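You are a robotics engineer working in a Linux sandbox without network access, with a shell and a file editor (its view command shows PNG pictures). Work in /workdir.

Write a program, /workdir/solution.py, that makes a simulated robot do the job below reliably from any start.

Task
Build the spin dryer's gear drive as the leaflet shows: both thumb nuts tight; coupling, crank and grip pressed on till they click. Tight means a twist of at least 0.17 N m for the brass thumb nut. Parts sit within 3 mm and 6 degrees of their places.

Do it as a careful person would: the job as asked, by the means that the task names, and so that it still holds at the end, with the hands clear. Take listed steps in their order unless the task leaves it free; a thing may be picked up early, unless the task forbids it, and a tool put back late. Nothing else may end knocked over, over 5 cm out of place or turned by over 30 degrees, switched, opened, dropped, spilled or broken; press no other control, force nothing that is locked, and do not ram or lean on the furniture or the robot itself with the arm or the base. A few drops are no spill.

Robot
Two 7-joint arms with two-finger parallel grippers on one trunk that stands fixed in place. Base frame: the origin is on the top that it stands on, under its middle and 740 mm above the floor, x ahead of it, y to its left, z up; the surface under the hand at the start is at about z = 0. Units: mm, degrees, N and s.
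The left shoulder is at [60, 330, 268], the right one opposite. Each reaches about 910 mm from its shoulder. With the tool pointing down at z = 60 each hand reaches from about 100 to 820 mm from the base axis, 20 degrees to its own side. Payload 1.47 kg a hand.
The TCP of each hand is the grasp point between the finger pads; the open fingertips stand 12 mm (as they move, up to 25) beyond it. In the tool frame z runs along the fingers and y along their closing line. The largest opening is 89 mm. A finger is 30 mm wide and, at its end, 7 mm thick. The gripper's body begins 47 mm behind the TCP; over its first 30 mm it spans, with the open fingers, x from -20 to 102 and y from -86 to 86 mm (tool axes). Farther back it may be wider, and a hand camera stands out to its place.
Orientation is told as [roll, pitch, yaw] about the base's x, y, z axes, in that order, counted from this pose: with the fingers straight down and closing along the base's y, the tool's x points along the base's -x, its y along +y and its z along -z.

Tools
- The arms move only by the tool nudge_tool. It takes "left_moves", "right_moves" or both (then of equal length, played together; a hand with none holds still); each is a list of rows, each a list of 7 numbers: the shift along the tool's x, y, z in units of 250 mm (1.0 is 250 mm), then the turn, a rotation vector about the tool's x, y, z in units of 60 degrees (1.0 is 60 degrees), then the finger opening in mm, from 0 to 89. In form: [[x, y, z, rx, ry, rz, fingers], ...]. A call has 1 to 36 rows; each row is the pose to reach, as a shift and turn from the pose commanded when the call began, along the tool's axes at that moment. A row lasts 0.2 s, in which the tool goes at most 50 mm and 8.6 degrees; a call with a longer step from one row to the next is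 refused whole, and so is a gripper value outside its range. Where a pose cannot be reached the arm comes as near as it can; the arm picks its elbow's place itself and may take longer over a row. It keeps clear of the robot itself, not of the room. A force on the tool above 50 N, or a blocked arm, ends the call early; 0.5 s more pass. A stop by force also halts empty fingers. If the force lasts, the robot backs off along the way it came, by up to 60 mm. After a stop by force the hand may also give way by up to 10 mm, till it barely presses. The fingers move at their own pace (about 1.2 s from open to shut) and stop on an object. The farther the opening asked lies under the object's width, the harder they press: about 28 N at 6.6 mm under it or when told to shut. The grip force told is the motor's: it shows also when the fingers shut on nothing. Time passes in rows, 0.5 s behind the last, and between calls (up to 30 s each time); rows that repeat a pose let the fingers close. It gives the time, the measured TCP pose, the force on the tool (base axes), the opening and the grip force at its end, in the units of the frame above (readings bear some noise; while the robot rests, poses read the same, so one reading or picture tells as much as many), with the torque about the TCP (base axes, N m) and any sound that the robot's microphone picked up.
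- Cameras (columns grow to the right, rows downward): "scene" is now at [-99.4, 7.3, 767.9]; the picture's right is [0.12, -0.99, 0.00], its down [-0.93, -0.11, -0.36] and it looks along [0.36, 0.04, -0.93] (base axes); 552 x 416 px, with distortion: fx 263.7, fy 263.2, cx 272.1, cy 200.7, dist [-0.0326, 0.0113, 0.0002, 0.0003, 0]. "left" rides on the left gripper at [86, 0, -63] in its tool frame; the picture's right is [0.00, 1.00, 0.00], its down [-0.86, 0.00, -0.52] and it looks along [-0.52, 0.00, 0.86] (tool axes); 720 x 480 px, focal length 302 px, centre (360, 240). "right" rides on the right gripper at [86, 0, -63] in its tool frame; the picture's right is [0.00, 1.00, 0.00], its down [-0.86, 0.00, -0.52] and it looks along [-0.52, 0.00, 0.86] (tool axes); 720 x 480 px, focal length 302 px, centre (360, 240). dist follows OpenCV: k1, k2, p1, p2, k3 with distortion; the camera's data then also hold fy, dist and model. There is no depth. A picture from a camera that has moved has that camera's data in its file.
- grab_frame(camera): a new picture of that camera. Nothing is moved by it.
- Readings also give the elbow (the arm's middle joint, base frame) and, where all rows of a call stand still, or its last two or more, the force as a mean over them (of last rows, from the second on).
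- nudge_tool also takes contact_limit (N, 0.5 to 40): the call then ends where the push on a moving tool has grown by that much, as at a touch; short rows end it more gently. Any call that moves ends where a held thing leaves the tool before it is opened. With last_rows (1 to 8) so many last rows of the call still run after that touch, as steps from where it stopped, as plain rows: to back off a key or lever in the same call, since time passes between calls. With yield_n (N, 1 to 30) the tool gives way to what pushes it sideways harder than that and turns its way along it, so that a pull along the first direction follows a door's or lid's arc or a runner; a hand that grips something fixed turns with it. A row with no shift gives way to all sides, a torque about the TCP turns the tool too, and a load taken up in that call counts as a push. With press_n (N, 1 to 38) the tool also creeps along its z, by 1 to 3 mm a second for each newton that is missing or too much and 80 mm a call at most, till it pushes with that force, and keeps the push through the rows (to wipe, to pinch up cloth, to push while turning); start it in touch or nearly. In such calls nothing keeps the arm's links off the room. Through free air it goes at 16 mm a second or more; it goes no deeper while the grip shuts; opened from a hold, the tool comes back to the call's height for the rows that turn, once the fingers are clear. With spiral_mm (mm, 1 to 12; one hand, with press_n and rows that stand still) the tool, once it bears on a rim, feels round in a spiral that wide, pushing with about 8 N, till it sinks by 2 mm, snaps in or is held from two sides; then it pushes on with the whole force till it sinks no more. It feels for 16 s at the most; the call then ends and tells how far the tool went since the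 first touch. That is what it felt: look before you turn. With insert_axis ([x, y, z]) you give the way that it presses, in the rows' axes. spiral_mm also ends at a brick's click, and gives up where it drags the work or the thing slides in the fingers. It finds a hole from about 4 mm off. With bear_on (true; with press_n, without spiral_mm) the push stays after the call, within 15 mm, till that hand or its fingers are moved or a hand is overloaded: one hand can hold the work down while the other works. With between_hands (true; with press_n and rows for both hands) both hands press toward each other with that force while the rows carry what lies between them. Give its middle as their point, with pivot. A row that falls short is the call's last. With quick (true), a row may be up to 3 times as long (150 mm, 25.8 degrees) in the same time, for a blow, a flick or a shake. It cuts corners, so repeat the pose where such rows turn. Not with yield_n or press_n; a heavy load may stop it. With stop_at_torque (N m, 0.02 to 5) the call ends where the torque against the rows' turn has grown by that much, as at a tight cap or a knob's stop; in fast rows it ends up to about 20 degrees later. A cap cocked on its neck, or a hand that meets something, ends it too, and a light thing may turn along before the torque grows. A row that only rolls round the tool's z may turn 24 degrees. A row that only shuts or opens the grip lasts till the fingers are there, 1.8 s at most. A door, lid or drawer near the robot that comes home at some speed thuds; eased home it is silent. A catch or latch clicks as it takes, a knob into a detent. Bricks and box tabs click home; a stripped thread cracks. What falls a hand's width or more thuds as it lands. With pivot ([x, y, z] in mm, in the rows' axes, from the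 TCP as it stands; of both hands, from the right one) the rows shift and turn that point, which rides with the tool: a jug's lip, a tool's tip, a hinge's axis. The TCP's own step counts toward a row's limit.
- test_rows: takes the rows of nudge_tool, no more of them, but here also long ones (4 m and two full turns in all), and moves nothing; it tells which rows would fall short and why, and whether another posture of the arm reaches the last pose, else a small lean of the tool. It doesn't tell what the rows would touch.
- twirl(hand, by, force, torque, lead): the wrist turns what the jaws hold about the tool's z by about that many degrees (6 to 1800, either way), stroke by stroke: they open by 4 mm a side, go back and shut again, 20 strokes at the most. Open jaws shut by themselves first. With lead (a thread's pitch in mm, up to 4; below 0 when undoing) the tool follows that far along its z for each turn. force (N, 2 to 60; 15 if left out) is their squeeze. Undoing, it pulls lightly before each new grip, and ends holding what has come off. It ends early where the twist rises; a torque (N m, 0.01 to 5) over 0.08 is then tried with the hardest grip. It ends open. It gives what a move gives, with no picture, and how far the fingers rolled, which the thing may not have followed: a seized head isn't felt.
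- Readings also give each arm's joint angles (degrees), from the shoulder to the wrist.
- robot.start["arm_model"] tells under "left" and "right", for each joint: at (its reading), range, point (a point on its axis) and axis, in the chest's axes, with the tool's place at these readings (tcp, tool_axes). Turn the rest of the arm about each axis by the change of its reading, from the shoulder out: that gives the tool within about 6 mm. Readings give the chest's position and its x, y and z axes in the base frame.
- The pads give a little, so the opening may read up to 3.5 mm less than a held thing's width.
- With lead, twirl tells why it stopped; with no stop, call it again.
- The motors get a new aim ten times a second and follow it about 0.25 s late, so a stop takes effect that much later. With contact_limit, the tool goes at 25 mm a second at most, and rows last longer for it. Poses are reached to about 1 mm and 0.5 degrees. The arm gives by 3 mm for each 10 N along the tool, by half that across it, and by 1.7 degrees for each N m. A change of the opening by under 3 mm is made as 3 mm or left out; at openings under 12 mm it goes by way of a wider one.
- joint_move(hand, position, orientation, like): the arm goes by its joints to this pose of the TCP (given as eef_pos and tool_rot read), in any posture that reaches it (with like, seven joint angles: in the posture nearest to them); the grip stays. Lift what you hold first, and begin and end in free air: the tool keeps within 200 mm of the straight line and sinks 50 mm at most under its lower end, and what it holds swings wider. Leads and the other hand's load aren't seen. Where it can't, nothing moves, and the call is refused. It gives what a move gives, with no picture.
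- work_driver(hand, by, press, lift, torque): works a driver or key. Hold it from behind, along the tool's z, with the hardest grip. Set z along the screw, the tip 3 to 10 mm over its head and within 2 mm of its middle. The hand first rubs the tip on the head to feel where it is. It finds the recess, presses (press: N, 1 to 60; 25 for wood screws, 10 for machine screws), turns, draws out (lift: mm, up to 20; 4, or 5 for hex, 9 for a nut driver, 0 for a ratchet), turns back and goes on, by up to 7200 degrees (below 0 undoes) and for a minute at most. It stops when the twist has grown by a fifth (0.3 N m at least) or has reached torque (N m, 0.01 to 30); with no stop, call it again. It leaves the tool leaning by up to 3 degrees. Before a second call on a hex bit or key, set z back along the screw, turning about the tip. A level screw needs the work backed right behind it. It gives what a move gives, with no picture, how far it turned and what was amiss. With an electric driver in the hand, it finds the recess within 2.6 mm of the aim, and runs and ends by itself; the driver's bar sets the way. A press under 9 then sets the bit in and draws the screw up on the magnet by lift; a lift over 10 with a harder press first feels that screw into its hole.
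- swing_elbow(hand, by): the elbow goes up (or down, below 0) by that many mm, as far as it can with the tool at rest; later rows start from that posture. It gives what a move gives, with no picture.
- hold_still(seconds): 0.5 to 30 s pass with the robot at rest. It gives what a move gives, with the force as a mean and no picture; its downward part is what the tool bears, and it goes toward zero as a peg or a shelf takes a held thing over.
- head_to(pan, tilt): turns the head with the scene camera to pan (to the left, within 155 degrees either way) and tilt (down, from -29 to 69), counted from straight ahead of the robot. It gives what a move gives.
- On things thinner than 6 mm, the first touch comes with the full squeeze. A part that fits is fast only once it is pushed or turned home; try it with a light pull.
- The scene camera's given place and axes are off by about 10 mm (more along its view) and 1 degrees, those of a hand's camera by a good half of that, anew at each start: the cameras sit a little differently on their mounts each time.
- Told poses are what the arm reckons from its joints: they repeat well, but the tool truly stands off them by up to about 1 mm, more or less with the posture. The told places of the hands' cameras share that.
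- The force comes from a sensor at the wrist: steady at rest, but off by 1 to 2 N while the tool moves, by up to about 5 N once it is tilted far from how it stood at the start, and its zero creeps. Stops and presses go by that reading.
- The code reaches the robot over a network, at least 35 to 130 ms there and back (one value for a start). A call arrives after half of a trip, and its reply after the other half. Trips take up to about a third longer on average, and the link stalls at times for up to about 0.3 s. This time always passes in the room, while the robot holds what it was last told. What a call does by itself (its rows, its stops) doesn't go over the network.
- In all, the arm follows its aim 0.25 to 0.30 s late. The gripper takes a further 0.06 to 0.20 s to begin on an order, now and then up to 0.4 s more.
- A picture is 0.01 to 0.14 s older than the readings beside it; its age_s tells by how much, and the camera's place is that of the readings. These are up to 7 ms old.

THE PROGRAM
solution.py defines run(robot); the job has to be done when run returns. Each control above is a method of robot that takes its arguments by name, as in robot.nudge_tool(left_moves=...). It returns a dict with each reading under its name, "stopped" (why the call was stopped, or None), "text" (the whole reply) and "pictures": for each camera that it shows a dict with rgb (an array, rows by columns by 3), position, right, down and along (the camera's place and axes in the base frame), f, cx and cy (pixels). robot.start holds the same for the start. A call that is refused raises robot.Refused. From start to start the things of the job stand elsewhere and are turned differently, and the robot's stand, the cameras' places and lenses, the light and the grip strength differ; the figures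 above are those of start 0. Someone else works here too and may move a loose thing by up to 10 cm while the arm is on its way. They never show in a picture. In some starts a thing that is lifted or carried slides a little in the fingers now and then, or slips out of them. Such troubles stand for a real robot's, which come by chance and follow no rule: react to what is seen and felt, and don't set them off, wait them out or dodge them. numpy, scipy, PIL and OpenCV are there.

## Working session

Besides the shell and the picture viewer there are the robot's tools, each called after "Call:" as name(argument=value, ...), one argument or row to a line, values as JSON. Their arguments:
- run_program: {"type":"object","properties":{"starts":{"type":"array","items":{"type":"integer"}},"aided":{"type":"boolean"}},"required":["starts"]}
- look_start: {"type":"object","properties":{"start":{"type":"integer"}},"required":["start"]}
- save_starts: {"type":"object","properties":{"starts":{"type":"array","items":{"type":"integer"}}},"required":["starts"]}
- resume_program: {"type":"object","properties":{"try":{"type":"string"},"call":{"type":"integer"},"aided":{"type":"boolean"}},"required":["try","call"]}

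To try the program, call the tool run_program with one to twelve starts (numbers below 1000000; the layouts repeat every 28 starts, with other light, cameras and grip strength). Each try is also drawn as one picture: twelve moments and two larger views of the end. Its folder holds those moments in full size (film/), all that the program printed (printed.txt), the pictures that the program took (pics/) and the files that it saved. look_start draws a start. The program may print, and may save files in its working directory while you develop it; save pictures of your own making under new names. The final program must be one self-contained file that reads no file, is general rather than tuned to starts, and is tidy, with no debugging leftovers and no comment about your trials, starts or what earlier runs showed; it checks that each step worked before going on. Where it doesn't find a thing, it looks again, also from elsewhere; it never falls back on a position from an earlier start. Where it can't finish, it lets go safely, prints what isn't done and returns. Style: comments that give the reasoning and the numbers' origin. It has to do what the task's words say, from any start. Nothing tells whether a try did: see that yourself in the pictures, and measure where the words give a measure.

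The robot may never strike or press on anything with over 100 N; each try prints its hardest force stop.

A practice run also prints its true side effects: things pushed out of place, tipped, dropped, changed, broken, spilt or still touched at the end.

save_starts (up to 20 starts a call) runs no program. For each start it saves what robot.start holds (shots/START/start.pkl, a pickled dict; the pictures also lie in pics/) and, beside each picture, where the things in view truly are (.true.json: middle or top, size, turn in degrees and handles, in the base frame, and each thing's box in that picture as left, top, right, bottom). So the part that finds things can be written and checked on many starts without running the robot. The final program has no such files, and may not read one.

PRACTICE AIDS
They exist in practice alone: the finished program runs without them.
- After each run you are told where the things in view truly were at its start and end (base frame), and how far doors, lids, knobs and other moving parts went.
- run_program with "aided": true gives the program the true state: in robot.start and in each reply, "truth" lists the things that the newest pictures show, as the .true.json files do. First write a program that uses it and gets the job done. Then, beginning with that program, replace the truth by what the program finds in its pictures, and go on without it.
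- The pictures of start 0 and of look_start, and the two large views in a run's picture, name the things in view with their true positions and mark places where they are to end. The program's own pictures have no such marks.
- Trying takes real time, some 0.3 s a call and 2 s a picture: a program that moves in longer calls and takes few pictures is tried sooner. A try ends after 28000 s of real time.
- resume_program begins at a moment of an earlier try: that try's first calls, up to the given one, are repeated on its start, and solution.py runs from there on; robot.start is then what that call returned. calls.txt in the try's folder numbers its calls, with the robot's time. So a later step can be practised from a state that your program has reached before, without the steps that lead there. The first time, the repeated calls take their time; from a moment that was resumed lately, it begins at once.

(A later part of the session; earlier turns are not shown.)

```bash
cd /workdir && ls -la . src dev | head -150 && wc -l src/*.py && cat src/a_geometry.py src/b_things.py
```

```text
.:
total 124
drwxr-xr-x  8 agent agent  4096 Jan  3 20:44 .
drwxr-xr-x 22 root  root   4096 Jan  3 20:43 ..
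drwxr-xr-x  2 agent agent  4096 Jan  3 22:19 dev
drwxr-xr-x  2 agent agent  4096 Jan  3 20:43 pics
drwxr-xr-x 24 agent agent  4096 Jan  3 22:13 runs
drwxr-xr-x 32 agent agent  4096 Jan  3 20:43 shots
-rw-r--r--  1 agent agent 93043 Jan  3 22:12 solution.py
drwxr-xr-x  2 agent agent  4096 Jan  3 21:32 src
drwxr-xr-x  3 agent agent  4096 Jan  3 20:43 start0

dev:
total 20668
drwxr-xr-x 2 agent agent    4096 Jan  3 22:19 .
drwxr-xr-x 8 agent agent    4096 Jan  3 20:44 ..
-rw-r--r-- 1 agent agent   12750 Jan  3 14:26 bases.pkl
-rwxr-xr-x 1 agent agent     167 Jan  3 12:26 build.sh
-rw-r--r-- 1 agent agent    1061 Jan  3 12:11 cal0.pkl
-rw-r--r-- 1 agent agent    2657 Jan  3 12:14 cal1.pkl
-rw-r--r-- 1 agent agent     497 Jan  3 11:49 crop.py
-rw-r--r-- 1 agent agent    1213 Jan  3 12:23 draw.py
-rw-r--r-- 1 agent agent     476 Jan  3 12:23 dv.py
-rw-r--r-- 1 agent agent     635 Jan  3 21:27 e_head.py
-rw-r--r-- 1 agent agent     268 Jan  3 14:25 ed.py
-rw-r--r-- 1 agent agent     778 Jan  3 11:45 ex1.py
-rw-r--r-- 1 agent agent    1268 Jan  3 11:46 ex2.py
-rw-r--r-- 1 agent agent    1845 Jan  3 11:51 ex3.py
-rw-r--r-- 1 agent agent     812 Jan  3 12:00 ex4.py
-rw-r--r-- 1 agent agent    1139 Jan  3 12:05 ex5.py
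-rw-r--r-- 1 agent agent     777 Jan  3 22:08 g1.py
-rw-r--r-- 1 agent agent     483 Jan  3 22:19 g2.py
-rw-r--r-- 1 agent agent    1739 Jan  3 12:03 geo1.py
-rw-r--r-- 1 agent agent    1790 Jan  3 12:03 geo2.py
-rw-r--r-- 1 agent agent    2833 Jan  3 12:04 geo3.py
-rw-r--r-- 1 agent agent    3418 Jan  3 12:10 geo4.py
-rw-r--r-- 1 agent agent    2443 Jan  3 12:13 geo5.py
-rw-r--r-- 1 agent agent    3254 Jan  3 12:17 geo6.py
-rw-r--r-- 1 agent agent 6468692 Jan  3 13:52 hull.pkl
-rw-r--r-- 1 agent agent     927 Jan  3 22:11 k1.py
-rw-r--r-- 1 agent agent     596 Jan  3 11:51 kin0.py
-rw-r--r-- 1 agent agent    3510 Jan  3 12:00 lib0.py
-rw-r--r-- 1 agent agent     717 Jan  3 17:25 m.py
-rw-r--r-- 1 agent agent     243 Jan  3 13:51 m2.py
-rw-r--r-- 1 agent agent     951 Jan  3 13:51 m3.py
-rw-r--r-- 1 agent agent    1436 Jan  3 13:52 m4.py
-rw-r--r-- 1 agent agent    1740 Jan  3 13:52 m5.py
-rw-r--r-- 1 agent agent     919 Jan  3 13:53 m6.py
-rw-r--r-- 1 agent agent    2339 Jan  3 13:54 m7.py
-rw-r--r-- 1 agent agent    3383 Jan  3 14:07 m8.py
-rw-r--r-- 1 agent agent    1377 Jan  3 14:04 m9.py
-rw-r--r-- 1 agent agent     739 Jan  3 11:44 mont.py
-rw-r--r-- 1 agent agent 3610327 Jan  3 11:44 mont0.png
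-rw-r--r-- 1 agent agent 3883980 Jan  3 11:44 mont1.png
-rw-r--r-- 1 agent agent 1804856 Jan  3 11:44 mont2.png
-rw-r--r-- 1 agent agent    1616 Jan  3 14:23 p1.py
-rw-r--r-- 1 agent agent     704 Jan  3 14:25 p2.py
-rw-r--r-- 1 agent agent     978 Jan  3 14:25 p3.py
-rw-r--r-- 1 agent agent    3660 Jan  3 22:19 p4.py
-rwxr-xr-x 1 agent agent     171 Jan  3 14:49 p4.sh
-rw-r--r-- 1 agent agent     425 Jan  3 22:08 pics.py
-rw-r--r-- 1 agent agent     180 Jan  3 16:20 r1.py
-rw-r--r-- 1 agent agent     696 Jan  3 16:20 r2.py
-rw-r--r-- 1 agent agent     885 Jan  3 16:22 r3.py
-rw-r--r-- 1 agent agent    1083 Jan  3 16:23 r4.py
-rw-r--r-- 1 agent agent    1244 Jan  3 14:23 replay.py
-rw-r--r-- 1 agent agent      15 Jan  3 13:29 resume.txt
-rw-r--r-- 1 agent agent    1170 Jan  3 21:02 s1.py
-rw-r--r-- 1 agent agent     245 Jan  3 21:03 s2.py
-rw-r--r-- 1 agent agent     200 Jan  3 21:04 s3.py
-rwxr-xr-x 1 agent agent     293 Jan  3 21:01 seg.sh
-rw-r--r-- 1 agent agent     903 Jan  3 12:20 t1.py
-rw-r--r-- 1 agent agent    1332 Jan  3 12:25 t2.py
-rw-r--r-- 1 agent agent     661 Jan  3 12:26 t3.py
-rw-r--r-- 1 agent agent     612 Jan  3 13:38 t4.py
-rw-r--r-- 1 agent agent     469 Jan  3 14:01 t5.py
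-rw-r--r-- 1 agent agent    1143 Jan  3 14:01 t6.py
-rw-r--r-- 1 agent agent     698 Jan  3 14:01 t7.py
-rw-r--r-- 1 agent agent     848 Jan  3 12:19 truth.py
-rw-r--r-- 1 agent agent  935756 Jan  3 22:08 v.png
-rw-r--r-- 1 agent agent  129645 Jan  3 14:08 v2.png
-rw-r--r-- 1 agent agent 1528670 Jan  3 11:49 v3.png
-rw-r--r-- 1 agent agent    5810 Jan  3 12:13 vis0.py
-rw-r--r-- 1 agent agent     650 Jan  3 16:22 vw.py
-rw-r--r-- 1 agent agent 1845290 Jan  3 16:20 w.png
-rw-r--r-- 1 agent agent  624158 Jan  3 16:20 w2.png
-rw-r--r-- 1 agent agent    8861 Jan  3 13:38 x1.py
-rw-r--r-- 1 agent agent     745 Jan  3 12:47 x2.py
-rw-r--r-- 1 agent agent    6118 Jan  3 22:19 x3.py
-rw-r--r-- 1 agent agent     670 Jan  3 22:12 x4.py
-rw-r--r-- 1 agent agent    3416 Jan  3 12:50 x_common.py
-rw-r--r-- 1 agent agent    1256 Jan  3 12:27 x_room0.py

src:
total 128
drwxr-xr-x 2 agent agent  4096 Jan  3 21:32 .
drwxr-xr-x 8 agent agent  4096 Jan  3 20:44 ..
-rw-r--r-- 1 agent agent  4434 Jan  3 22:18 a_geometry.py
-rw-r--r-- 1 agent agent  7557 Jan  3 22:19 b_things.py
-rw-r--r-- 1 agent agent  7609 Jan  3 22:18 c_vision.py
-rw-r--r-- 1 agent agent 13114 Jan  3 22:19 d_room.py
-rw-r--r-- 1 agent agent 11935 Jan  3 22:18 e_arm.py
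-rw-r--r-- 1 agent agent 12377 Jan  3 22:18 f_bench.py
-rw-r--r-- 1 agent agent 11499 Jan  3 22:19 g_search.py
-rw-r--r-- 1 agent agent 15311 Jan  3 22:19 h_handling.py
-rw-r--r-- 1 agent agent 20251 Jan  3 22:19 i_fitting.py
-rw-r--r-- 1 agent agent   242 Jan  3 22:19 y_run.py
   128 src/a_geometry.py
   138 src/b_things.py
   152 src/c_vision.py
   231 src/d_room.py
   217 src/e_arm.py
   234 src/f_bench.py
   215 src/g_search.py
   276 src/h_handling.py
   385 src/i_fitting.py
     8 src/y_run.py
  1984 total
import itertools
import re

import cv2
import numpy as np
from scipy.ndimage import map_coordinates, uniform_filter
from scipy.sparse import csr_matrix
from scipy.sparse.csgraph import dijkstra
from scipy.spatial import ConvexHull, KDTree
from scipy.spatial.transform import Rotation

# ---------------------------------------------------------------------------------------------
# Poses: 4 x 4 matrices, in mm and degrees
# ---------------------------------------------------------------------------------------------

inv = np.linalg.inv
norm = np.linalg.norm
RANDOM = np.random.default_rng(0)
TOOL_DOWN = np.diag([-1.0, 1, -1, 1])  # the tool's axes at roll = pitch = yaw = 0


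def shift(x=0.0, y=0.0, z=0.0):
    T = np.eye(4)
    T[:3, 3] = x, y, z
    return T


def turn(x=0.0, y=0.0, z=0.0):
    """The turn about a rotation vector."""
    T = np.eye(4)
    T[:3, :3] = cv2.Rodrigues(np.radians(np.array([x, y, z], float)))[0]
    return T


def turn_of(T):
    return Rotation.from_matrix(T[:3, :3]).as_rotvec(degrees=True)


def carry(T, points):
    return np.asarray(points, float) @ T[:3, :3].T + T[:3, 3]


def heading(v):
    return np.degrees(np.arctan2(v[1], v[0]))


def tilt(T):
    return np.degrees(np.arccos(np.clip(T[2, 2], -1, 1)))


def wrap(angle, period=360.0):
    return (angle + period / 2) % period - period / 2


def framed(axes, origin):
    """The frame with the axes of one pose and the origin of another."""
    T = axes.copy()
    T[:3, 3] = origin[:3, 3]
    return T


# ---------------------------------------------------------------------------------------------
# Bodies: convex solids and sharp rims, used both to match pictures and to keep clear of things
# ---------------------------------------------------------------------------------------------

def ring(r, z, x=0.0, y=0.0, n=32):
    a = np.arange(n) * 2 * np.pi / n
    return np.c_[x + r * np.cos(a), y + r * np.sin(a), np.full(n, float(z))]


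def lathe(profile, x=0.0, y=0.0, n=32):
    return np.vstack([ring(r, z, x, y, n) for r, z in profile])


def drum(r, z0, z1, x=0.0, y=0.0, n=32):
    return lathe([(r, z0), (r, z1)], x, y, n)


def box(xs, ys, zs):
    return np.array(list(itertools.product(xs, ys, zs)), float)


class Body:
    """solids show their outline, rims are closed lines, and cores only hide and obstruct.

    A matt body shows no edges against itself.
    """

    def __init__(self, solids=(), rims=(), cores=(), matt=False):
        self.solids, self.rims, self.matt = list(solids), list(rims), matt
        self.lumps = lumps = self.solids + list(cores)
        planes = [np.unique(ConvexHull(v).equations.round(4), axis=0) for v in lumps]
        self.first = np.cumsum([0] + [len(p) for p in planes[:-1]])
        self.planes = np.vstack(planes).astype(np.float32)
        self.points = np.vstack(lumps + self.rims)
        self.middle = (self.points.min(0) + self.points.max(0)) / 2
        self.radius = norm(self.points - self.middle, axis=1).max()

    def heights(self, points):
        return self.planes[:, :3] @ points.T.astype(np.float32) + self.planes[:, 3:]

    def distance(self, points):
        """A lower bound of each point's distance, below 0 inside."""
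        far = norm(points - self.middle, axis=1) - self.radius
        near = far < 100
        if near.any():
            far[near] = np.maximum.reduceat(self.heights(points[near]), self.first).min(0)
        return far

    def filling(self, count):
        """Points spread through the body."""
        points = RANDOM.uniform(self.points.min(0), self.points.max(0), (30 * count, 3))
        return points[self.distance(points) < 0][:count]

    def flipped(self, T, axis):
        """The pose T, turned by half about one of the body's own axes through its middle."""
        return T @ shift(*self.middle) @ turn(*180 * np.eye(3)[axis]) @ shift(*-self.middle)

    def hides(self, eye, points, swell):
        """Which lines of sight pass through the body, made thicker by swell."""
        at_eye = self.heights(eye[None]) - np.float32(swell)
        at_end = self.heights(points) - np.float32(swell)
        with np.errstate(divide="ignore", invalid="ignore"):
            t = at_eye / (at_eye - at_end)
        enter = np.maximum.reduceat(np.where(at_eye > 0, np.where(at_end > 0, 2, t), 0), self.first)
        leave = np.minimum.reduceat(np.where(at_end > 0, t, 1), self.first)
        return (enter < leave).any(0)


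# ---------------------------------------------------------------------------------------------
# The things. Sizes were measured in close pictures; a part's origin is the middle of its foot
# and its z is its axis as mounted.
# ---------------------------------------------------------------------------------------------

def teeth(n, z, phase=0.0):
    """The outline of a gear of module 1.5, with a tooth on x when phase is 0."""
    a = (np.arange(n)[:, None] + phase + [-0.3, -0.22, -0.08, 0.08, 0.22, 0.3]) * 2 * np.pi / n
    r = 0.75 * n + np.array([-1.9, 0, 1.5, 1.5, 0, -1.9])
    return np.c_[(r * np.cos(a)).ravel(), (r * np.sin(a)).ravel(), np.full(6 * n, float(z))]


def hexagon(r, z):
    return carry(turn(z=30), ring(r, z, n=6))


def oblong(x, y, z):
    return np.array([[-x, -y, z], [x, -y, z], [x, y, z], [-x, y, z]], float)


PLATE_TOP, PILLAR_TOP, STUD_TOP, STUD_X = 10.0, 44.6, 63.0, 88.0
PIN_X = {"yellow": -29.95, "white": 6.55, "pinion": 39.9}
PIN_TOP = {"yellow": 40.0, "white": 44.4, "pinion": 35.9}
PINS = Body(solids=[lathe([(2.82, 10), (2.82, PIN_TOP[k] - 1), (1.8, PIN_TOP[k])], PIN_X[k], 0, 16) for k in PIN_X])
FITTINGS = Body(
    solids=[lathe([(3.63, 10), (3.63, 12.4), (2.2, 13.2)], x, y, 16)
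            for x in (-70, 70) for y in (-29.1, 29.1)]
    + PINS.solids
    + [drum(7.9, PLATE_TOP, PILLAR_TOP, x) for x in (-STUD_X, STUD_X)]
    + [lathe([(2.9, PILLAR_TOP), (2.9, STUD_TOP - 1), (1.9, STUD_TOP)], x, 0, 16)
       for x in (-STUD_X, STUD_X)],
    cores=[box((-104.3, 104.3), (-39.26, 39.26), (0, PLATE_TOP))])
# The plate's bevelled rim shows as a double line: good for finding the base, not for measuring it.
BASE = Body(FITTINGS.solids, [oblong(104.3, 39.26, PLATE_TOP)], FITTINGS.lumps[-1:])

REST = Body(cores=[box((x - 7, x + 7), (-27, 27), (0, 14)) for x in (-60, 60)] + [box((-60, 60), (-5, 5), (0, 8))])


class Kind:
    """What is known of one kind of part.

    tint: the ranges of its colour against the top (see tints).
    tilts: the turns about its x in which it can come to rest, the usual one first.
    hold: its width between the pads, the lowest that the fingers may go on it, and its top there.
    spare_holds: more such, each with its x, that only serve to carry it.
    pitch: the turn from one of its teeth to the next.
    mark: the piece of it that a later part has to mate with, and that piece's pitch.
    """

    def __init__(self, name, body, tint, tilts, hold=None, pitch=0, mark=None, round=True, spare_holds=()):
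        self.name, self.body, self.tint, self.hold, self.spare_holds = name, body, tint, hold, spare_holds
        self.pitch, self.mark, self.round = pitch, mark, round
        self.two_ended = 180 in tilts  # whether it is easily taken to be the other way up
        self.rests = [shift(z=-carry(turn(x=a), body.points)[:, 2].min()) @ turn(x=a) for a in tilts]


# The yellow gear's tip. Like the crank's hole, it has a flat towards x.
HEX = Body(solids=[np.vstack([hexagon(5.75, 52), hexagon(5.75, 60.4), hexagon(4.3, 62)])],
           rims=[hexagon(5.75, 60.4), hexagon(4.3, 62)])
CRANK_ARM = 61.0
BLACK = (-9, -0.45), (-0.02, 0.45), (-0.08, 0.08)
PALE = (-0.6, 9), (0.13, 0.55), (-0.08, 0.08)
KINDS = {
    "base": Kind("base", BASE, ((-9, 0.2), (-9, -0.2), (-0.2, 0.2)), [0], round=False),
    "pinion": Kind(
        "red pinion",
        Body(solids=[drum(6.3, 8.2, 32.3), drum(4.75, 32.3, 47), lathe([(3.5, 47), (3.5, 55), (2.5, 56)])],
             rims=[teeth(12, 8.2), teeth(12, 0)], cores=[drum(10, 0, 8.2)]),
        ((-9, 9), (0.4, 9), (-9, -0.12)), [0, 98.5], (12.6, 14, 32), 30,
        (Body(rims=[teeth(12, 8.2), teeth(12, 0)], cores=[drum(8, 0, 8.2), drum(6.3, 8.2, 32.3)]), 30)),
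    "white": Kind(
        "white double gear",
        Body(solids=[drum(6.2, 20.5, 32)], rims=[teeth(32, 8.2), teeth(32, 0), teeth(12, 20.5), ring(3.0, 32)],
             cores=[drum(25, 0, 8.2), drum(9, 8.2, 20.5)]),
        PALE, [0, 129], (12.4, 21.5, 32), 11.25, (Body(rims=[teeth(12, 20.5)], cores=[drum(6.2, 20.5, 32)]), 30),
        spare_holds=[(51, 0, 8.2, 0)]),
    "spacer": Kind(
        "black spacer", Body(solids=[drum(9, 0, 12.8)], rims=[ring(9, 12.8), ring(3.8, 12.8), ring(3.8, 0)]),
        BLACK, [0, 90], (18, 3, 12.8)),
    "yellow": Kind(
        "yellow crank gear",
        Body(solids=[drum(10, 8, 20.5), drum(6.9, 20.5, 52), *HEX.solids],
             rims=[teeth(36, 8, 0.5), teeth(36, 0, 0.5), *HEX.rims], cores=[drum(28, 0, 8)]),
        ((-9, 9), (0.65, 9), (0.15, 9)), [0, 113.4], (13.8, 30, 52), 10, (HEX, 60), spare_holds=[(57, 0, 8, 0)]),
    "bridge": Kind(
        "silver bridge plate",
        Body(solids=[box((-103, 103), (-16, 16), (0, 7))],
             rims=[oblong(103, 16, 7), ring(3.2, 7, -STUD_X), ring(7.1, 7, PIN_X["yellow"]),
                   ring(5.05, 7, PIN_X["pinion"]), ring(3.2, 7, STUD_X)]),
        PALE, [0], (32, -3, 7), round=False, spare_holds=[(32, -3, 7, x) for x in (-55, -22, 22, 55)]),
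    "nut": Kind(
        "brass thumb nut", Body(solids=[drum(12.4, 5, 13), drum(6, 0, 5)], rims=[ring(12.4, 13), ring(2.9, 13), ring(2.9, 0)]),
        ((-9, 9), (0.6, 9), (0.03, 9)), [0, 90, 180], (24.8, 3, 13)),
    "coupling": Kind(
        "green coupling",
        Body(solids=[drum(10.85, 0, 11.2)]
             + [carry(turn(z=a), box((5.2, 10.4), (-2.15, 2.15), (11.2, 16))) for a in (0, 120, 240)],
             rims=[ring(4.6, 0)]),
        ((-9, 9), (-0.3, 0.45), (0.17, 9)), [0, 90, 180], (21.7, 3, 11), 120),
    "crank": Kind(
        "grey crank",
        Body(solids=[drum(12, 0, 12.2), drum(8.8, 0, 12.1, 61), box((5, 61), (-6.3, 6.3), (0.4, 10.3)),
                     lathe([(3.95, 12.1), (3.95, 36.5), (3, 37.5)], 61)], rims=[hexagon(5.9, 12.2), hexagon(5.9, 0)]),
        ((-1.4, 9), (0.07, 0.45), (-0.08, 0.08)), [0], (24, 3, 12), round=False,
        spare_holds=[(7.9, 14, 36, CRANK_ARM)]),  # its pin, by which it is stood up
    "grip": Kind(
        "black crank grip",
        Body(solids=[lathe([(10.95, 0), (10.95, 34.8), (7.9, 37.9)])], rims=[ring(4.5, 0)]),
        BLACK, [90, 0, 180], (21.9, 15, 34)),
}
ORDER = ("pinion", "white", "spacer", "yellow", "bridge", "nut", "nut", "coupling", "crank", "grip")  # the leaflet's
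CRANK_WEB = (29, 0.4, 10.3)  # x and the two faces of the web between hub and boss
KINDS["bridge"].rests.insert(0, shift(z=14))  # on its rest
# On its side the crank lies on hub and boss, whose radii differ by 3.2 mm.
KINDS["crank"].rests[:0] = [shift(z=12) @ turn(y=3) @ turn(x=side) for side in (-90, 90)]


def fingertip(opening):
    """How far the tips stand beyond the TCP: the fingers swing on links 55 mm long."""
    return np.sqrt(55 ** 2 - (35.465 - (88.8 - min(opening, 88.8)) / 2) ** 2) - 29.48


def fingers(opening):
    """Both fingers in the tool frame: blade, pad and rib, and the knuckles that hide them."""
    def slab(half, corner, ys, end):
        a = np.radians([0, 30, 60, 90])
        side = np.vstack([np.c_[half - corner + corner * np.cos(a), end - corner + corner * np.sin(a)],
                          [half, -54.5]])
        return np.array([[s * x, y, z] for x, z in side for s in (1, -1) for y in ys])

    def both(lumps):
        return [(v + [0, opening / 2, fingertip(opening)]) * [1, s, 1] for v in lumps for s in (1, -1)]

    return Body(solids=both([slab(15.93, 3.91, (2.08, 6.93), 0), slab(14.61, 2.69, (0.08, 2.08), -1.33),
                             box((-7.82, 7.82), (2.08, 13.91), (-54.5, -11.56))]),
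                cores=both([box((-18, 18), (-3, 34), (-77.5, -39.5))]), matt=True)
```

```bash
cd /workdir && cat src/c_vision.py src/d_room.py
```

```text
# ---------------------------------------------------------------------------------------------
# Matching bodies to pictures by their edges
# ---------------------------------------------------------------------------------------------

def told_pose(picture):
    T = shift(*picture["position"])
    T[:3, :3] = Rotation.from_matrix(np.array([picture[k] for k in ("right", "down", "along")]).T).as_matrix()
    return T


class View:
    """One picture, taken from pose."""

    def __init__(self, picture, pose, hiding=()):
        self.rgb = picture["rgb"]
        self.image = cv2.GaussianBlur(self.rgb.astype(np.float32), (0, 0), 0.6)
        self.pose = pose
        self.eye = self.pose[:3, 3]
        self.f = np.array([picture["f"], picture.get("fy", picture["f"])])
        self.centre = np.array([picture["cx"], picture["cy"]]) - 0.5  # pixel middles are whole
        self.dist = picture.get("dist")
        self.size = np.array(self.rgb.shape[1::-1])
        self.hiding = list(hiding)  # (body, pose) of what the hand itself puts into the picture

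    def project(self, points):
        C = (points - self.eye) @ self.pose[:3, :3]
        p = C[..., :2] / np.maximum(C[..., 2:], 1.0)
        if self.dist is not None:
            r2 = np.minimum((p * p).sum(-1, keepdims=True), 2.5)
            p = p * (1 + self.dist[0] * r2 + self.dist[1] * r2 ** 2)
        return p * self.f + self.centre

    def shows(self, pixels, border=3):
        return ((pixels > border) & (pixels < self.size - 1 - border)).all(-1)

    def colours(self, pixels):
        p = pixels.astype(np.float32)
        return cv2.remap(self.image, p[..., 0], p[..., 1], cv2.INTER_LINEAR,
                         borderMode=cv2.BORDER_REPLICATE)

    def contour(self, body, T, others=(), step=2.0):
        """Points on the body's visible edges, about step pixels apart, with their image normals."""
        starts, ends = [], []
        for k, lump in enumerate(body.solids + body.rims):
            if k < len(body.solids):
                flat = self.project(carry(T, lump)).astype(np.float32)
                lump = lump[cv2.convexHull(flat, returnPoints=False)[:, 0]]
            starts.append(lump)
            ends.append(np.roll(lump, -1, 0))
        A, B = np.vstack(starts), np.vstack(ends)
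        along = self.project(carry(T, B)) - self.project(carry(T, A))
        length = norm(along, axis=1) + 1e-9
        run = np.r_[0, np.cumsum(np.minimum(length, 1000))]
        at = np.arange(step / 2, run[-1], step)
        k = np.searchsorted(run, at) - 1
        own = A[k] + (B - A)[k] * ((at - run[k]) / np.diff(run)[k])[:, None]
        normals = (along[:, ::-1] * [1, -1] / length[:, None])[k]
        points = carry(T, own)
        seen = self.shows(self.project(points))
        eye = carry(inv(T), self.eye)
        seen[seen] = ~body.hides(eye, 2 * own[seen] - eye if body.matt else own[seen], -0.12)
        for other, U in self.hiding + list(others):
            back = inv(U)
            seen[seen] = ~other.hides(carry(back, self.eye), carry(back, points[seen]), 0.7)
        return points[seen], normals[seen]

    def edges(self, pixels, normals, reach):
        """The offset of the strongest near edge along each normal, and its strength from 0 to 1."""
        t = np.arange(-reach - 1, reach + 1.01, 0.5)
        line = pixels[:, None] + t[None, :, None] * normals[:, None]
        sideways = normals[:, None, ::-1] * [-1, 1]
        profile = sum(self.colours(line + s * sideways) for s in (-0.8, 0, 0.8)) / 3
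        g = norm(profile[:, 2:] - profile[:, :-2], axis=2)
        t = t[2:-2]
        peak = (g[:, 1:-1] >= g[:, :-2]) & (g[:, 1:-1] > g[:, 2:])
        k = np.argmax(peak * g[:, 1:-1] * np.exp(-(t / reach) ** 2), axis=1)
        a, b, c = (g[np.arange(len(g)), k + i] for i in range(3))
        offset = t[k] + 0.25 * (a - c) / np.minimum(a - 2 * b + c, -1e-6)
        return offset, np.where(peak.any(1), np.clip(b / 12, 0, 1), 0)  # 12 grey levels: beyond grain

    def match(self, body, T, others=()):
        """The share of the body's visible edges that the picture bears out."""
        points, normals = self.contour(body, T, others)
        if len(points) < 10:
            return 0.0
        offset, strength = self.edges(self.project(points), normals, 2.0)
        return float(np.mean(strength * np.exp(-(offset / 0.8) ** 2)))

    def misfit(self, group, others, width, nudges):
        """For points on the edges of a group: how each small motion moves them, where the picture has them, how clearly."""
        found = [self.contour(b, U, [*others, *group[:k], *group[k + 1:]]) for k, (b, U) in enumerate(group)]
        points, normals = (np.vstack(column) for column in zip(*found))
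        if not len(points):
            return np.zeros((0, len(nudges))), [], []
        pixels = self.project(points)
        moves = [((self.project(carry(nudge, points)) - pixels) * normals).sum(1) for nudge in nudges]
        return np.transpose(moves), *self.edges(pixels, normals, width)

    def fit(self, body, T, sigma, frame=None, others=(), riders=(), reach=6, also=()):
        """The pose near T in which the body's edges lie on those in this picture, and in the views also.

        sigma tells how far it may be shifted and turned along the axes of frame (0: not at all).
        others stand in the way, riders move with it, and reach is the first search width in pixels.
        """
        frame = shift(*T[:3, 3]) if frame is None else frame
        sigma = np.array(sigma, float)
        free = np.nonzero(sigma)[0]
        x = np.zeros(6)

        def motion(x):
            return frame @ shift(*x[:3]) @ turn(*x[3:]) @ inv(frame)

        for width in [w for w in (30, 25, 20, 15, 10, 6, 4, 3, 2, 1.5, 1.5) if w <= reach]:
            now = motion(x)
            group = [(b, now @ U) for b, U in [(body, T), *riders]]
            nudges = [motion(x + 0.01 * np.eye(6)[k]) @ inv(now) for k in free]
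            found = [view.misfit(group, others, width, nudges) for view in (self, *also)]
            moves, offset, strength = (np.concatenate(column) for column in zip(*found))
            J = moves / 0.01
            step = np.zeros(len(free))
            for power in (1, 1, 1, 2, 2, 2):  # edges that don't agree count less and less
                w = strength / (1 + ((offset - J @ step) / (width / 4)) ** 2) ** power
                step = np.linalg.solve(J.T @ (J * w[:, None]) + np.diag(sigma[free] ** -2),
                                       J.T @ (w * offset) - x[free] / sigma[free] ** 2)
            x[free] += step
        return motion(x) @ T

    def outline(self, body, T):
        """The body's convex lumps as polygons in the picture."""
        return [cv2.convexHull(self.project(carry(T, v)).astype(np.float32))[:, 0] for v in body.lumps]

    def cover(self, things):
        """The pixels that these (body, pose) take up."""
        polygons = [p for body, T in things for p in self.outline(body, T)]
        return filled(polygons, self.size) > 0

    def at_height(self, pixel, z):
        """Where a pixel's line of sight passes that height (for the hand cameras: no distortion)."""
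        ray = self.pose[:3, :3] @ np.r_[(pixel - self.centre) / self.f, 1]
        return self.eye + ray * (z - self.eye[2]) / min(ray[2], -1e-3)


def filled(polygons, size):
    mask = np.zeros(size[::-1], np.uint8)
    for p in polygons:
        cv2.fillConvexPoly(mask, np.clip(p * 16, -1e6, 1e6).round().astype(np.int32), 1, shift=4)
    return mask


def disc(width):
    return cv2.getStructuringElement(cv2.MORPH_ELLIPSE, (width, width))

# ---------------------------------------------------------------------------------------------
# The room: wherever a camera sees the bench's top, its line of sight was free
# ---------------------------------------------------------------------------------------------

class Room:
    CELL = 5.0
    LEVELS = (0, 25, 50, 80, 120, 170, 220)
    TALL = 280  # what has not been seen may be as tall as the leaflet, the tallest thing here

    def __init__(self):
        self.cells = np.moveaxis(np.mgrid[-600:1100:self.CELL, -1200:1200:self.CELL, :1][..., 0], 0, -1)
        self.height = np.full(self.cells.shape[:2], self.TALL, np.float32)
        self.walls = self.edges = np.zeros((0, 3))  # (nx, ny, d): inside while n . p < d
        self.slabs = []

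    def find_top(self, view, robot):
        """Set view.top: smooth stretches, outside the mask robot, with the colour of the top.

        The top is bluer than walls, floor and leaflet by 0.25 and more in log colour; coloured
        light moves its own colour by up to 0.25, but gently.
        """
        L = np.log(cv2.GaussianBlur(view.image, (0, 0), 1.4) + 8)
        slope = np.hypot(*(norm(cv2.Sobel(L, -1, *way), axis=2) for way in ((1, 0), (0, 1)))) / 8
        smooth = (slope < 0.035) & ~robot
        known = self.height == 0
        if not known.any():  # the robot stands on the top
            known = norm(self.cells - [150, 0, 0], axis=2) < 250
        pixels = view.project(self.cells[known])
        u, v = pixels[view.shows(pixels)].round().astype(int).T
        view.top = np.zeros_like(smooth)
        if smooth[v, u].sum() < 50:
            return
        L = L - np.median(L[v, u][smooth[v, u]], axis=0)
        blue, green = L @ [-2, 1, 1], L @ [-1, 2, -1]
        _, labels, stats, _ = cv2.connectedComponentsWithStats(np.uint8(smooth & (blue > -0.3)), connectivity=4)
        areas = stats[:, cv2.CC_STAT_AREA] / labels.size
        for k in np.nonzero(areas > 0.004)[0][1:]:
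            patch = labels == k
            # The leaflet's drawings have the top's colour too, but lie over no known top.
            if np.median(blue[patch]) > -0.15 and abs(np.median(green[patch])) < 0.12 and (
                    areas[k] > 0.04 or patch[v, u].sum() > 20):
                view.top |= patch

    def learn(self, view):
        for z in self.LEVELS:
            i, j = np.nonzero(self.height > z)
            pixels = view.project(self.cells[i, j] + [0, 0, z])
            shown = view.shows(pixels)
            u, v = pixels[shown].round().astype(int).T
            free = view.top[v, u]
            self.height[i[shown][free], j[shown][free]] = z

    def outline(self, robot_balls):
        """Work out the top's four edges, and the walls that may rise at them."""
        top = self.cells[cv2.morphologyEx(np.uint8(self.height == 0), cv2.MORPH_OPEN, disc(5)) > 0, :2]
        corners = cv2.boxPoints(cv2.minAreaRect(top.astype(np.float32))).astype(float)
        self.middle = np.r_[corners.mean(0), 0]
        out = (corners + np.roll(corners, 1, 0)) / 2 - self.middle[:2]
        normals = out / norm(out, axis=1, keepdims=True)
        self.edges = np.c_[normals, np.zeros(4)]
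        for edge, (x, y) in zip(self.edges, normals):
            # An edge is where a fifth of the top's strips reach: fewer may be a patch of wall taken for top.
            strips = top @ [-y, x] // 25
            edge[2] = np.percentile([(top[strips == k] @ [x, y]).max() for k in np.unique(strips)], 80)
        # The long side at the robot's back is open. At the others a wall may rise, though not
        # through where the arms stood at the start.
        back = np.argmin(normals[:, 0] / norm(out, axis=1))
        self.front_edge, self.walls = self.edges[back], np.delete(self.edges, back, 0)
        middles, radii = robot_balls
        self.walls[:, 2] = np.maximum(self.walls[:, 2], (middles[:, :2] @ self.walls[:, :2].T + radii[:, None]).max(0))

    def chart(self, things):
        """Work out the distances to all that is not one of the known things."""
        for body, T in things:
            near = norm(self.cells - T[:3, 3] * [1, 1, 0], axis=2) < body.radius + norm(body.middle[:2]) + 20
            gaps = [body.distance(carry(inv(T), self.cells[near] + [0, 0, z])) for z in (5, 18)]
            self.height[near] *= np.min(gaps, axis=0) > 15
        height = self.height * (self.inside(self.front_edge[None], self.cells) > 20)
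        height *= cv2.morphologyEx(np.uint8(height > 0), cv2.MORPH_OPEN, disc(13))  # narrower is a part or a shadow
        self.slabs = []
        for below, z in zip(self.LEVELS, self.LEVELS[1:] + (self.TALL,)):
            solid = np.uint8(height > below)
            outside, inside = (cv2.distanceTransform(m, cv2.DIST_L2, cv2.DIST_MASK_PRECISE) for m in (1 - solid, solid))
            self.slabs.append((z, (outside - inside) * self.CELL))

    def index(self, points):
        k = ((points[..., :2] - self.cells[0, 0, :2]) / self.CELL).round().astype(int)
        return tuple(np.moveaxis(np.clip(k, 0, np.array(self.height.shape) - 1), -1, 0))

    def distance(self, points):
        """From each point to the nearest obstacle that stands on the top; below 0 inside."""
        at, gaps = self.index(points), []
        for z, plan in self.slabs:
            beside, over = plan[at], points[..., 2] - z
            gaps.append(np.where((beside > 0) & (over > 0), np.hypot(beside, over), np.maximum(beside, over)))
        return np.min(gaps, axis=0)

    @staticmethod
    def inside(lines, points):
        return (lines[:, 2] - points[..., :2] @ lines[:, :2].T).min(-1)


# ---------------------------------------------------------------------------------------------
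# Finding things by colour, shape and edges
# ---------------------------------------------------------------------------------------------

def tints(view):
    """Each pixel against the top around it, in log colour: brightness, warmth and greenness."""
    L, top = np.log(view.image + 8), view.top.astype(np.float32)
    small = cv2.resize(np.dstack([L * top[..., None], top]), None, fx=0.25, fy=0.25, interpolation=cv2.INTER_AREA)
    spread = sum(weight * cv2.GaussianBlur(small, (0, 0), s) for weight, s in ((1, 2.5), (1e-2, 8), (1e-4, 30)))
    D = L - cv2.resize(spread[..., :3] / (spread[..., 3:] + 1e-20), tuple(view.size))
    return cv2.GaussianBlur(D, (0, 0), 0.6) @ np.float32([[1 / 3, 1, -0.5], [1 / 3, 0, 1], [1 / 3, -1, -0.5]])


def tinted(view, kind):
    low, high = np.array(KINDS[kind].tint).T
    return ((view.tints > low) & (view.tints < high)).all(2)


def overlay(view, signs, scale, body, T, slide):
    """Slide the body's outline over signs (+1 tinted, -1 not): how well it fills, and the pose then."""
    polygons = [p * scale for p in view.outline(body, T)]
    low, high = np.vstack(polygons).min(0).astype(int) - 5, np.vstack(polygons).max(0).astype(int) + 6
    shape = filled([p - low for p in polygons], high - low)
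    inner, around = cv2.erode(shape, disc(3)), cv2.dilate(shape, disc(7)) - shape
    stamp = np.float32(inner / max(inner.sum(), 1) - around / max(around.sum(), 1)) / 2
    rows, columns = (np.arange(low[k] - slide, high[k] + slide) for k in (1, 0))
    fits = cv2.matchTemplate(signs.take(rows, 0, mode="clip").take(columns, 1, mode="clip"), stamp, cv2.TM_CCORR)
    _, best, _, where = cv2.minMaxLoc(fits)
    middle = carry(T, body.middle)
    moved = view.at_height(view.project(middle) + (np.array(where) - slide) / scale, middle[2])
    return best, shift(*(moved - middle)) @ T


def in_sight(view, body, T, blind):
    shape = cv2.dilate(filled([p + 200 for p in view.outline(body, T)], view.size + 400), disc(7)) > 0
    return np.pad(blind, 200, constant_values=True)[shape].sum() < 0.07 * shape.sum()


def sightings(view, kind, blind, where, odds=0.75):
    """(score, pose) of whatever looks like that kind, outside the mask blind, at places where(point)."""
    body, rests = KINDS[kind].body, KINDS[kind].rests
    mask = tinted(view, kind) & ~blind
    signs = np.float32(2 * mask - 1) * ~blind
    signs[[0, -1]] = signs[:, [0, -1]] = 0
    blobs = cv2.morphologyEx(np.uint8(mask), cv2.MORPH_OPEN, disc(3))
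    count, labels, stats, middles = cv2.connectedComponentsWithStats(cv2.dilate(blobs, disc(3)))
    found = []
    for k in range(1, count):
        middle = view.at_height(middles[k], 15)
        pixel = np.dot(middle - view.eye, view.pose[:3, 2]) / view.f[0]  # its size there, in mm
        if not (0.4 < max(stats[k, 2:4]) * pixel / body.radius < 5 and where(middle)):
            continue
        rim = cv2.dilate(np.uint8(labels == k), disc(25)) > cv2.dilate(np.uint8(labels == k), disc(15))
        if view.top[rim].mean() < 0.25:  # a part has the top around it
            continue
        scale = min(1, max(pixel / 1.5, 14 * pixel / body.radius))
        scaled = cv2.resize(signs, None, fx=scale, fy=scale, interpolation=cv2.INTER_AREA)
        step = int(np.clip(600 / body.radius, 6, 20))
        guesses = []
        for rest in rests:
            for spin in range(0, 360, 360 if KINDS[kind].round and abs(rest[2, 2]) > 0.99 else step):
                T = turn(z=spin) @ rest
                own = carry(T, body.middle)
                T = shift(*(view.at_height(middles[k], own[2]) - own)) @ T
                fill, T = overlay(view, scaled, scale, body, T, int(0.7 * body.radius / pixel * scale) + 2)
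                guesses.append((fill * (1 if np.isclose(rest[2, 2], rests[0][2, 2], atol=0.1) else odds), T))
        guesses.sort(key=lambda guess: -guess[0])
        tried = [(fill, view.fit(body, T, [4, 4, 0, 0, 0, 6], shift(*carry(T, body.middle))))
                 for fill, T in guesses[:6] if fill > max(0.4, guesses[0][0] - 0.15)]
        if tried:
            score, T = max(((fill * view.match(body, T), T) for fill, T in tried), key=lambda one: one[0])
            if in_sight(view, body, T, blind):  # else it may be a piece of something else
                found.append((score, T))
    return found


def colour_votes(views, kind, cells, others):
    """For points in space, from 1 if all pictures show the kind's tint there to -1 if none does."""
    votes = 0
    for view in views:
        tint = tinted(view, kind)
        signs = np.float32(2 * tint - 1) * ~view.blind
        for cover in (view.cover([thing]) for thing in others):  # it may be behind them, or look like them
            signs[cover & (~tint | (tint[cover].sum() > 0.4 * cover.sum()))] = 0
        votes += map_coordinates(signs, np.moveaxis(view.project(cells)[..., ::-1], -1, 0), order=1)
    return votes / len(views)


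def free_sighting(views, kind, near, others, on_top):
    """(score, pose) of a part that may lie anyhow on or against the others, from pictures all round near.

    on_top are sightings of it at rest on the top, which are taken if they fit about as well.
    """
    body, corner, cell = KINDS[kind].body, np.r_[near[:2] - 160, -4], 4
    cells = corner + cell * np.moveaxis(np.mgrid[:80, :80, :34], 0, -1)
    votes, inside = colour_votes(views, kind, cells, others), body.filling(80) - body.middle
    mass, found = uniform_filter(np.clip(votes - 0.25, 0, 1), int(min(body.radius, 60) / cell) * 2 + 1), []

    def fill(turns, places):
        at = (inside @ turns.swapaxes(-1, -2) + places[..., None, :] - corner) / cell
        return map_coordinates(votes, np.moveaxis(at, -1, 0), order=1, cval=-1).mean(-1)

    def refined(T, reach, sigma=(4, 4, 4, 20, 20, 20), odds=1.0):
        T = views[0].fit(body, T, sigma, shift(*carry(T, body.middle)), others, reach=reach, also=views[1:])
        edges = np.mean([view.match(body, T, others) for view in views])
        return odds * edges * np.clip(fill(T[:3, :3], carry(T, body.middle)) + 0.3, 0, 1), T

    for _ in range(3):
        peak = cells[np.unravel_index(mass.argmax(), mass.shape)]
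        mass[norm(cells - peak, axis=-1) < 1.5 * body.radius] = -1
        # Random poses each climb to where the body is best filled with its tint; then the edges decide.
        turns = Rotation.random(300, RANDOM).as_matrix()
        places = peak + RANDOM.normal(0, body.radius / 6, (300, 3))
        fills = fill(turns, places)
        for stride in np.geomspace(body.radius / 4, 0.7, 80):
            new_turns = Rotation.from_rotvec(RANDOM.normal(0, stride / body.radius, (300, 3))).as_matrix() @ turns
            new_places = places + RANDOM.normal(0, stride / 2, (300, 3))
            new_fills = fill(new_turns, new_places)
            k = new_fills > fills
            turns[k], places[k], fills[k] = new_turns[k], new_places[k], new_fills[k]
        for k in [k for k in np.argsort(-fills)[:16] if fills[k] > 0.2]:
            T = shift(*places[k])
            T[:3, :3] = turns[k]
            found.append(refined(T @ shift(*-body.middle), 6))
    found.sort(key=lambda one: -one[0])
    found += [refined(U, 4) for _, T in found[:3] for U in [T] + [body.flipped(T, axis) for axis in range(3)]]
    found += [refined(T, 6, (4, 4, 0, 0, 0, 10), odds=1.15) for T in on_top]
    return max(found, key=lambda one: one[0], default=(0, None))
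```

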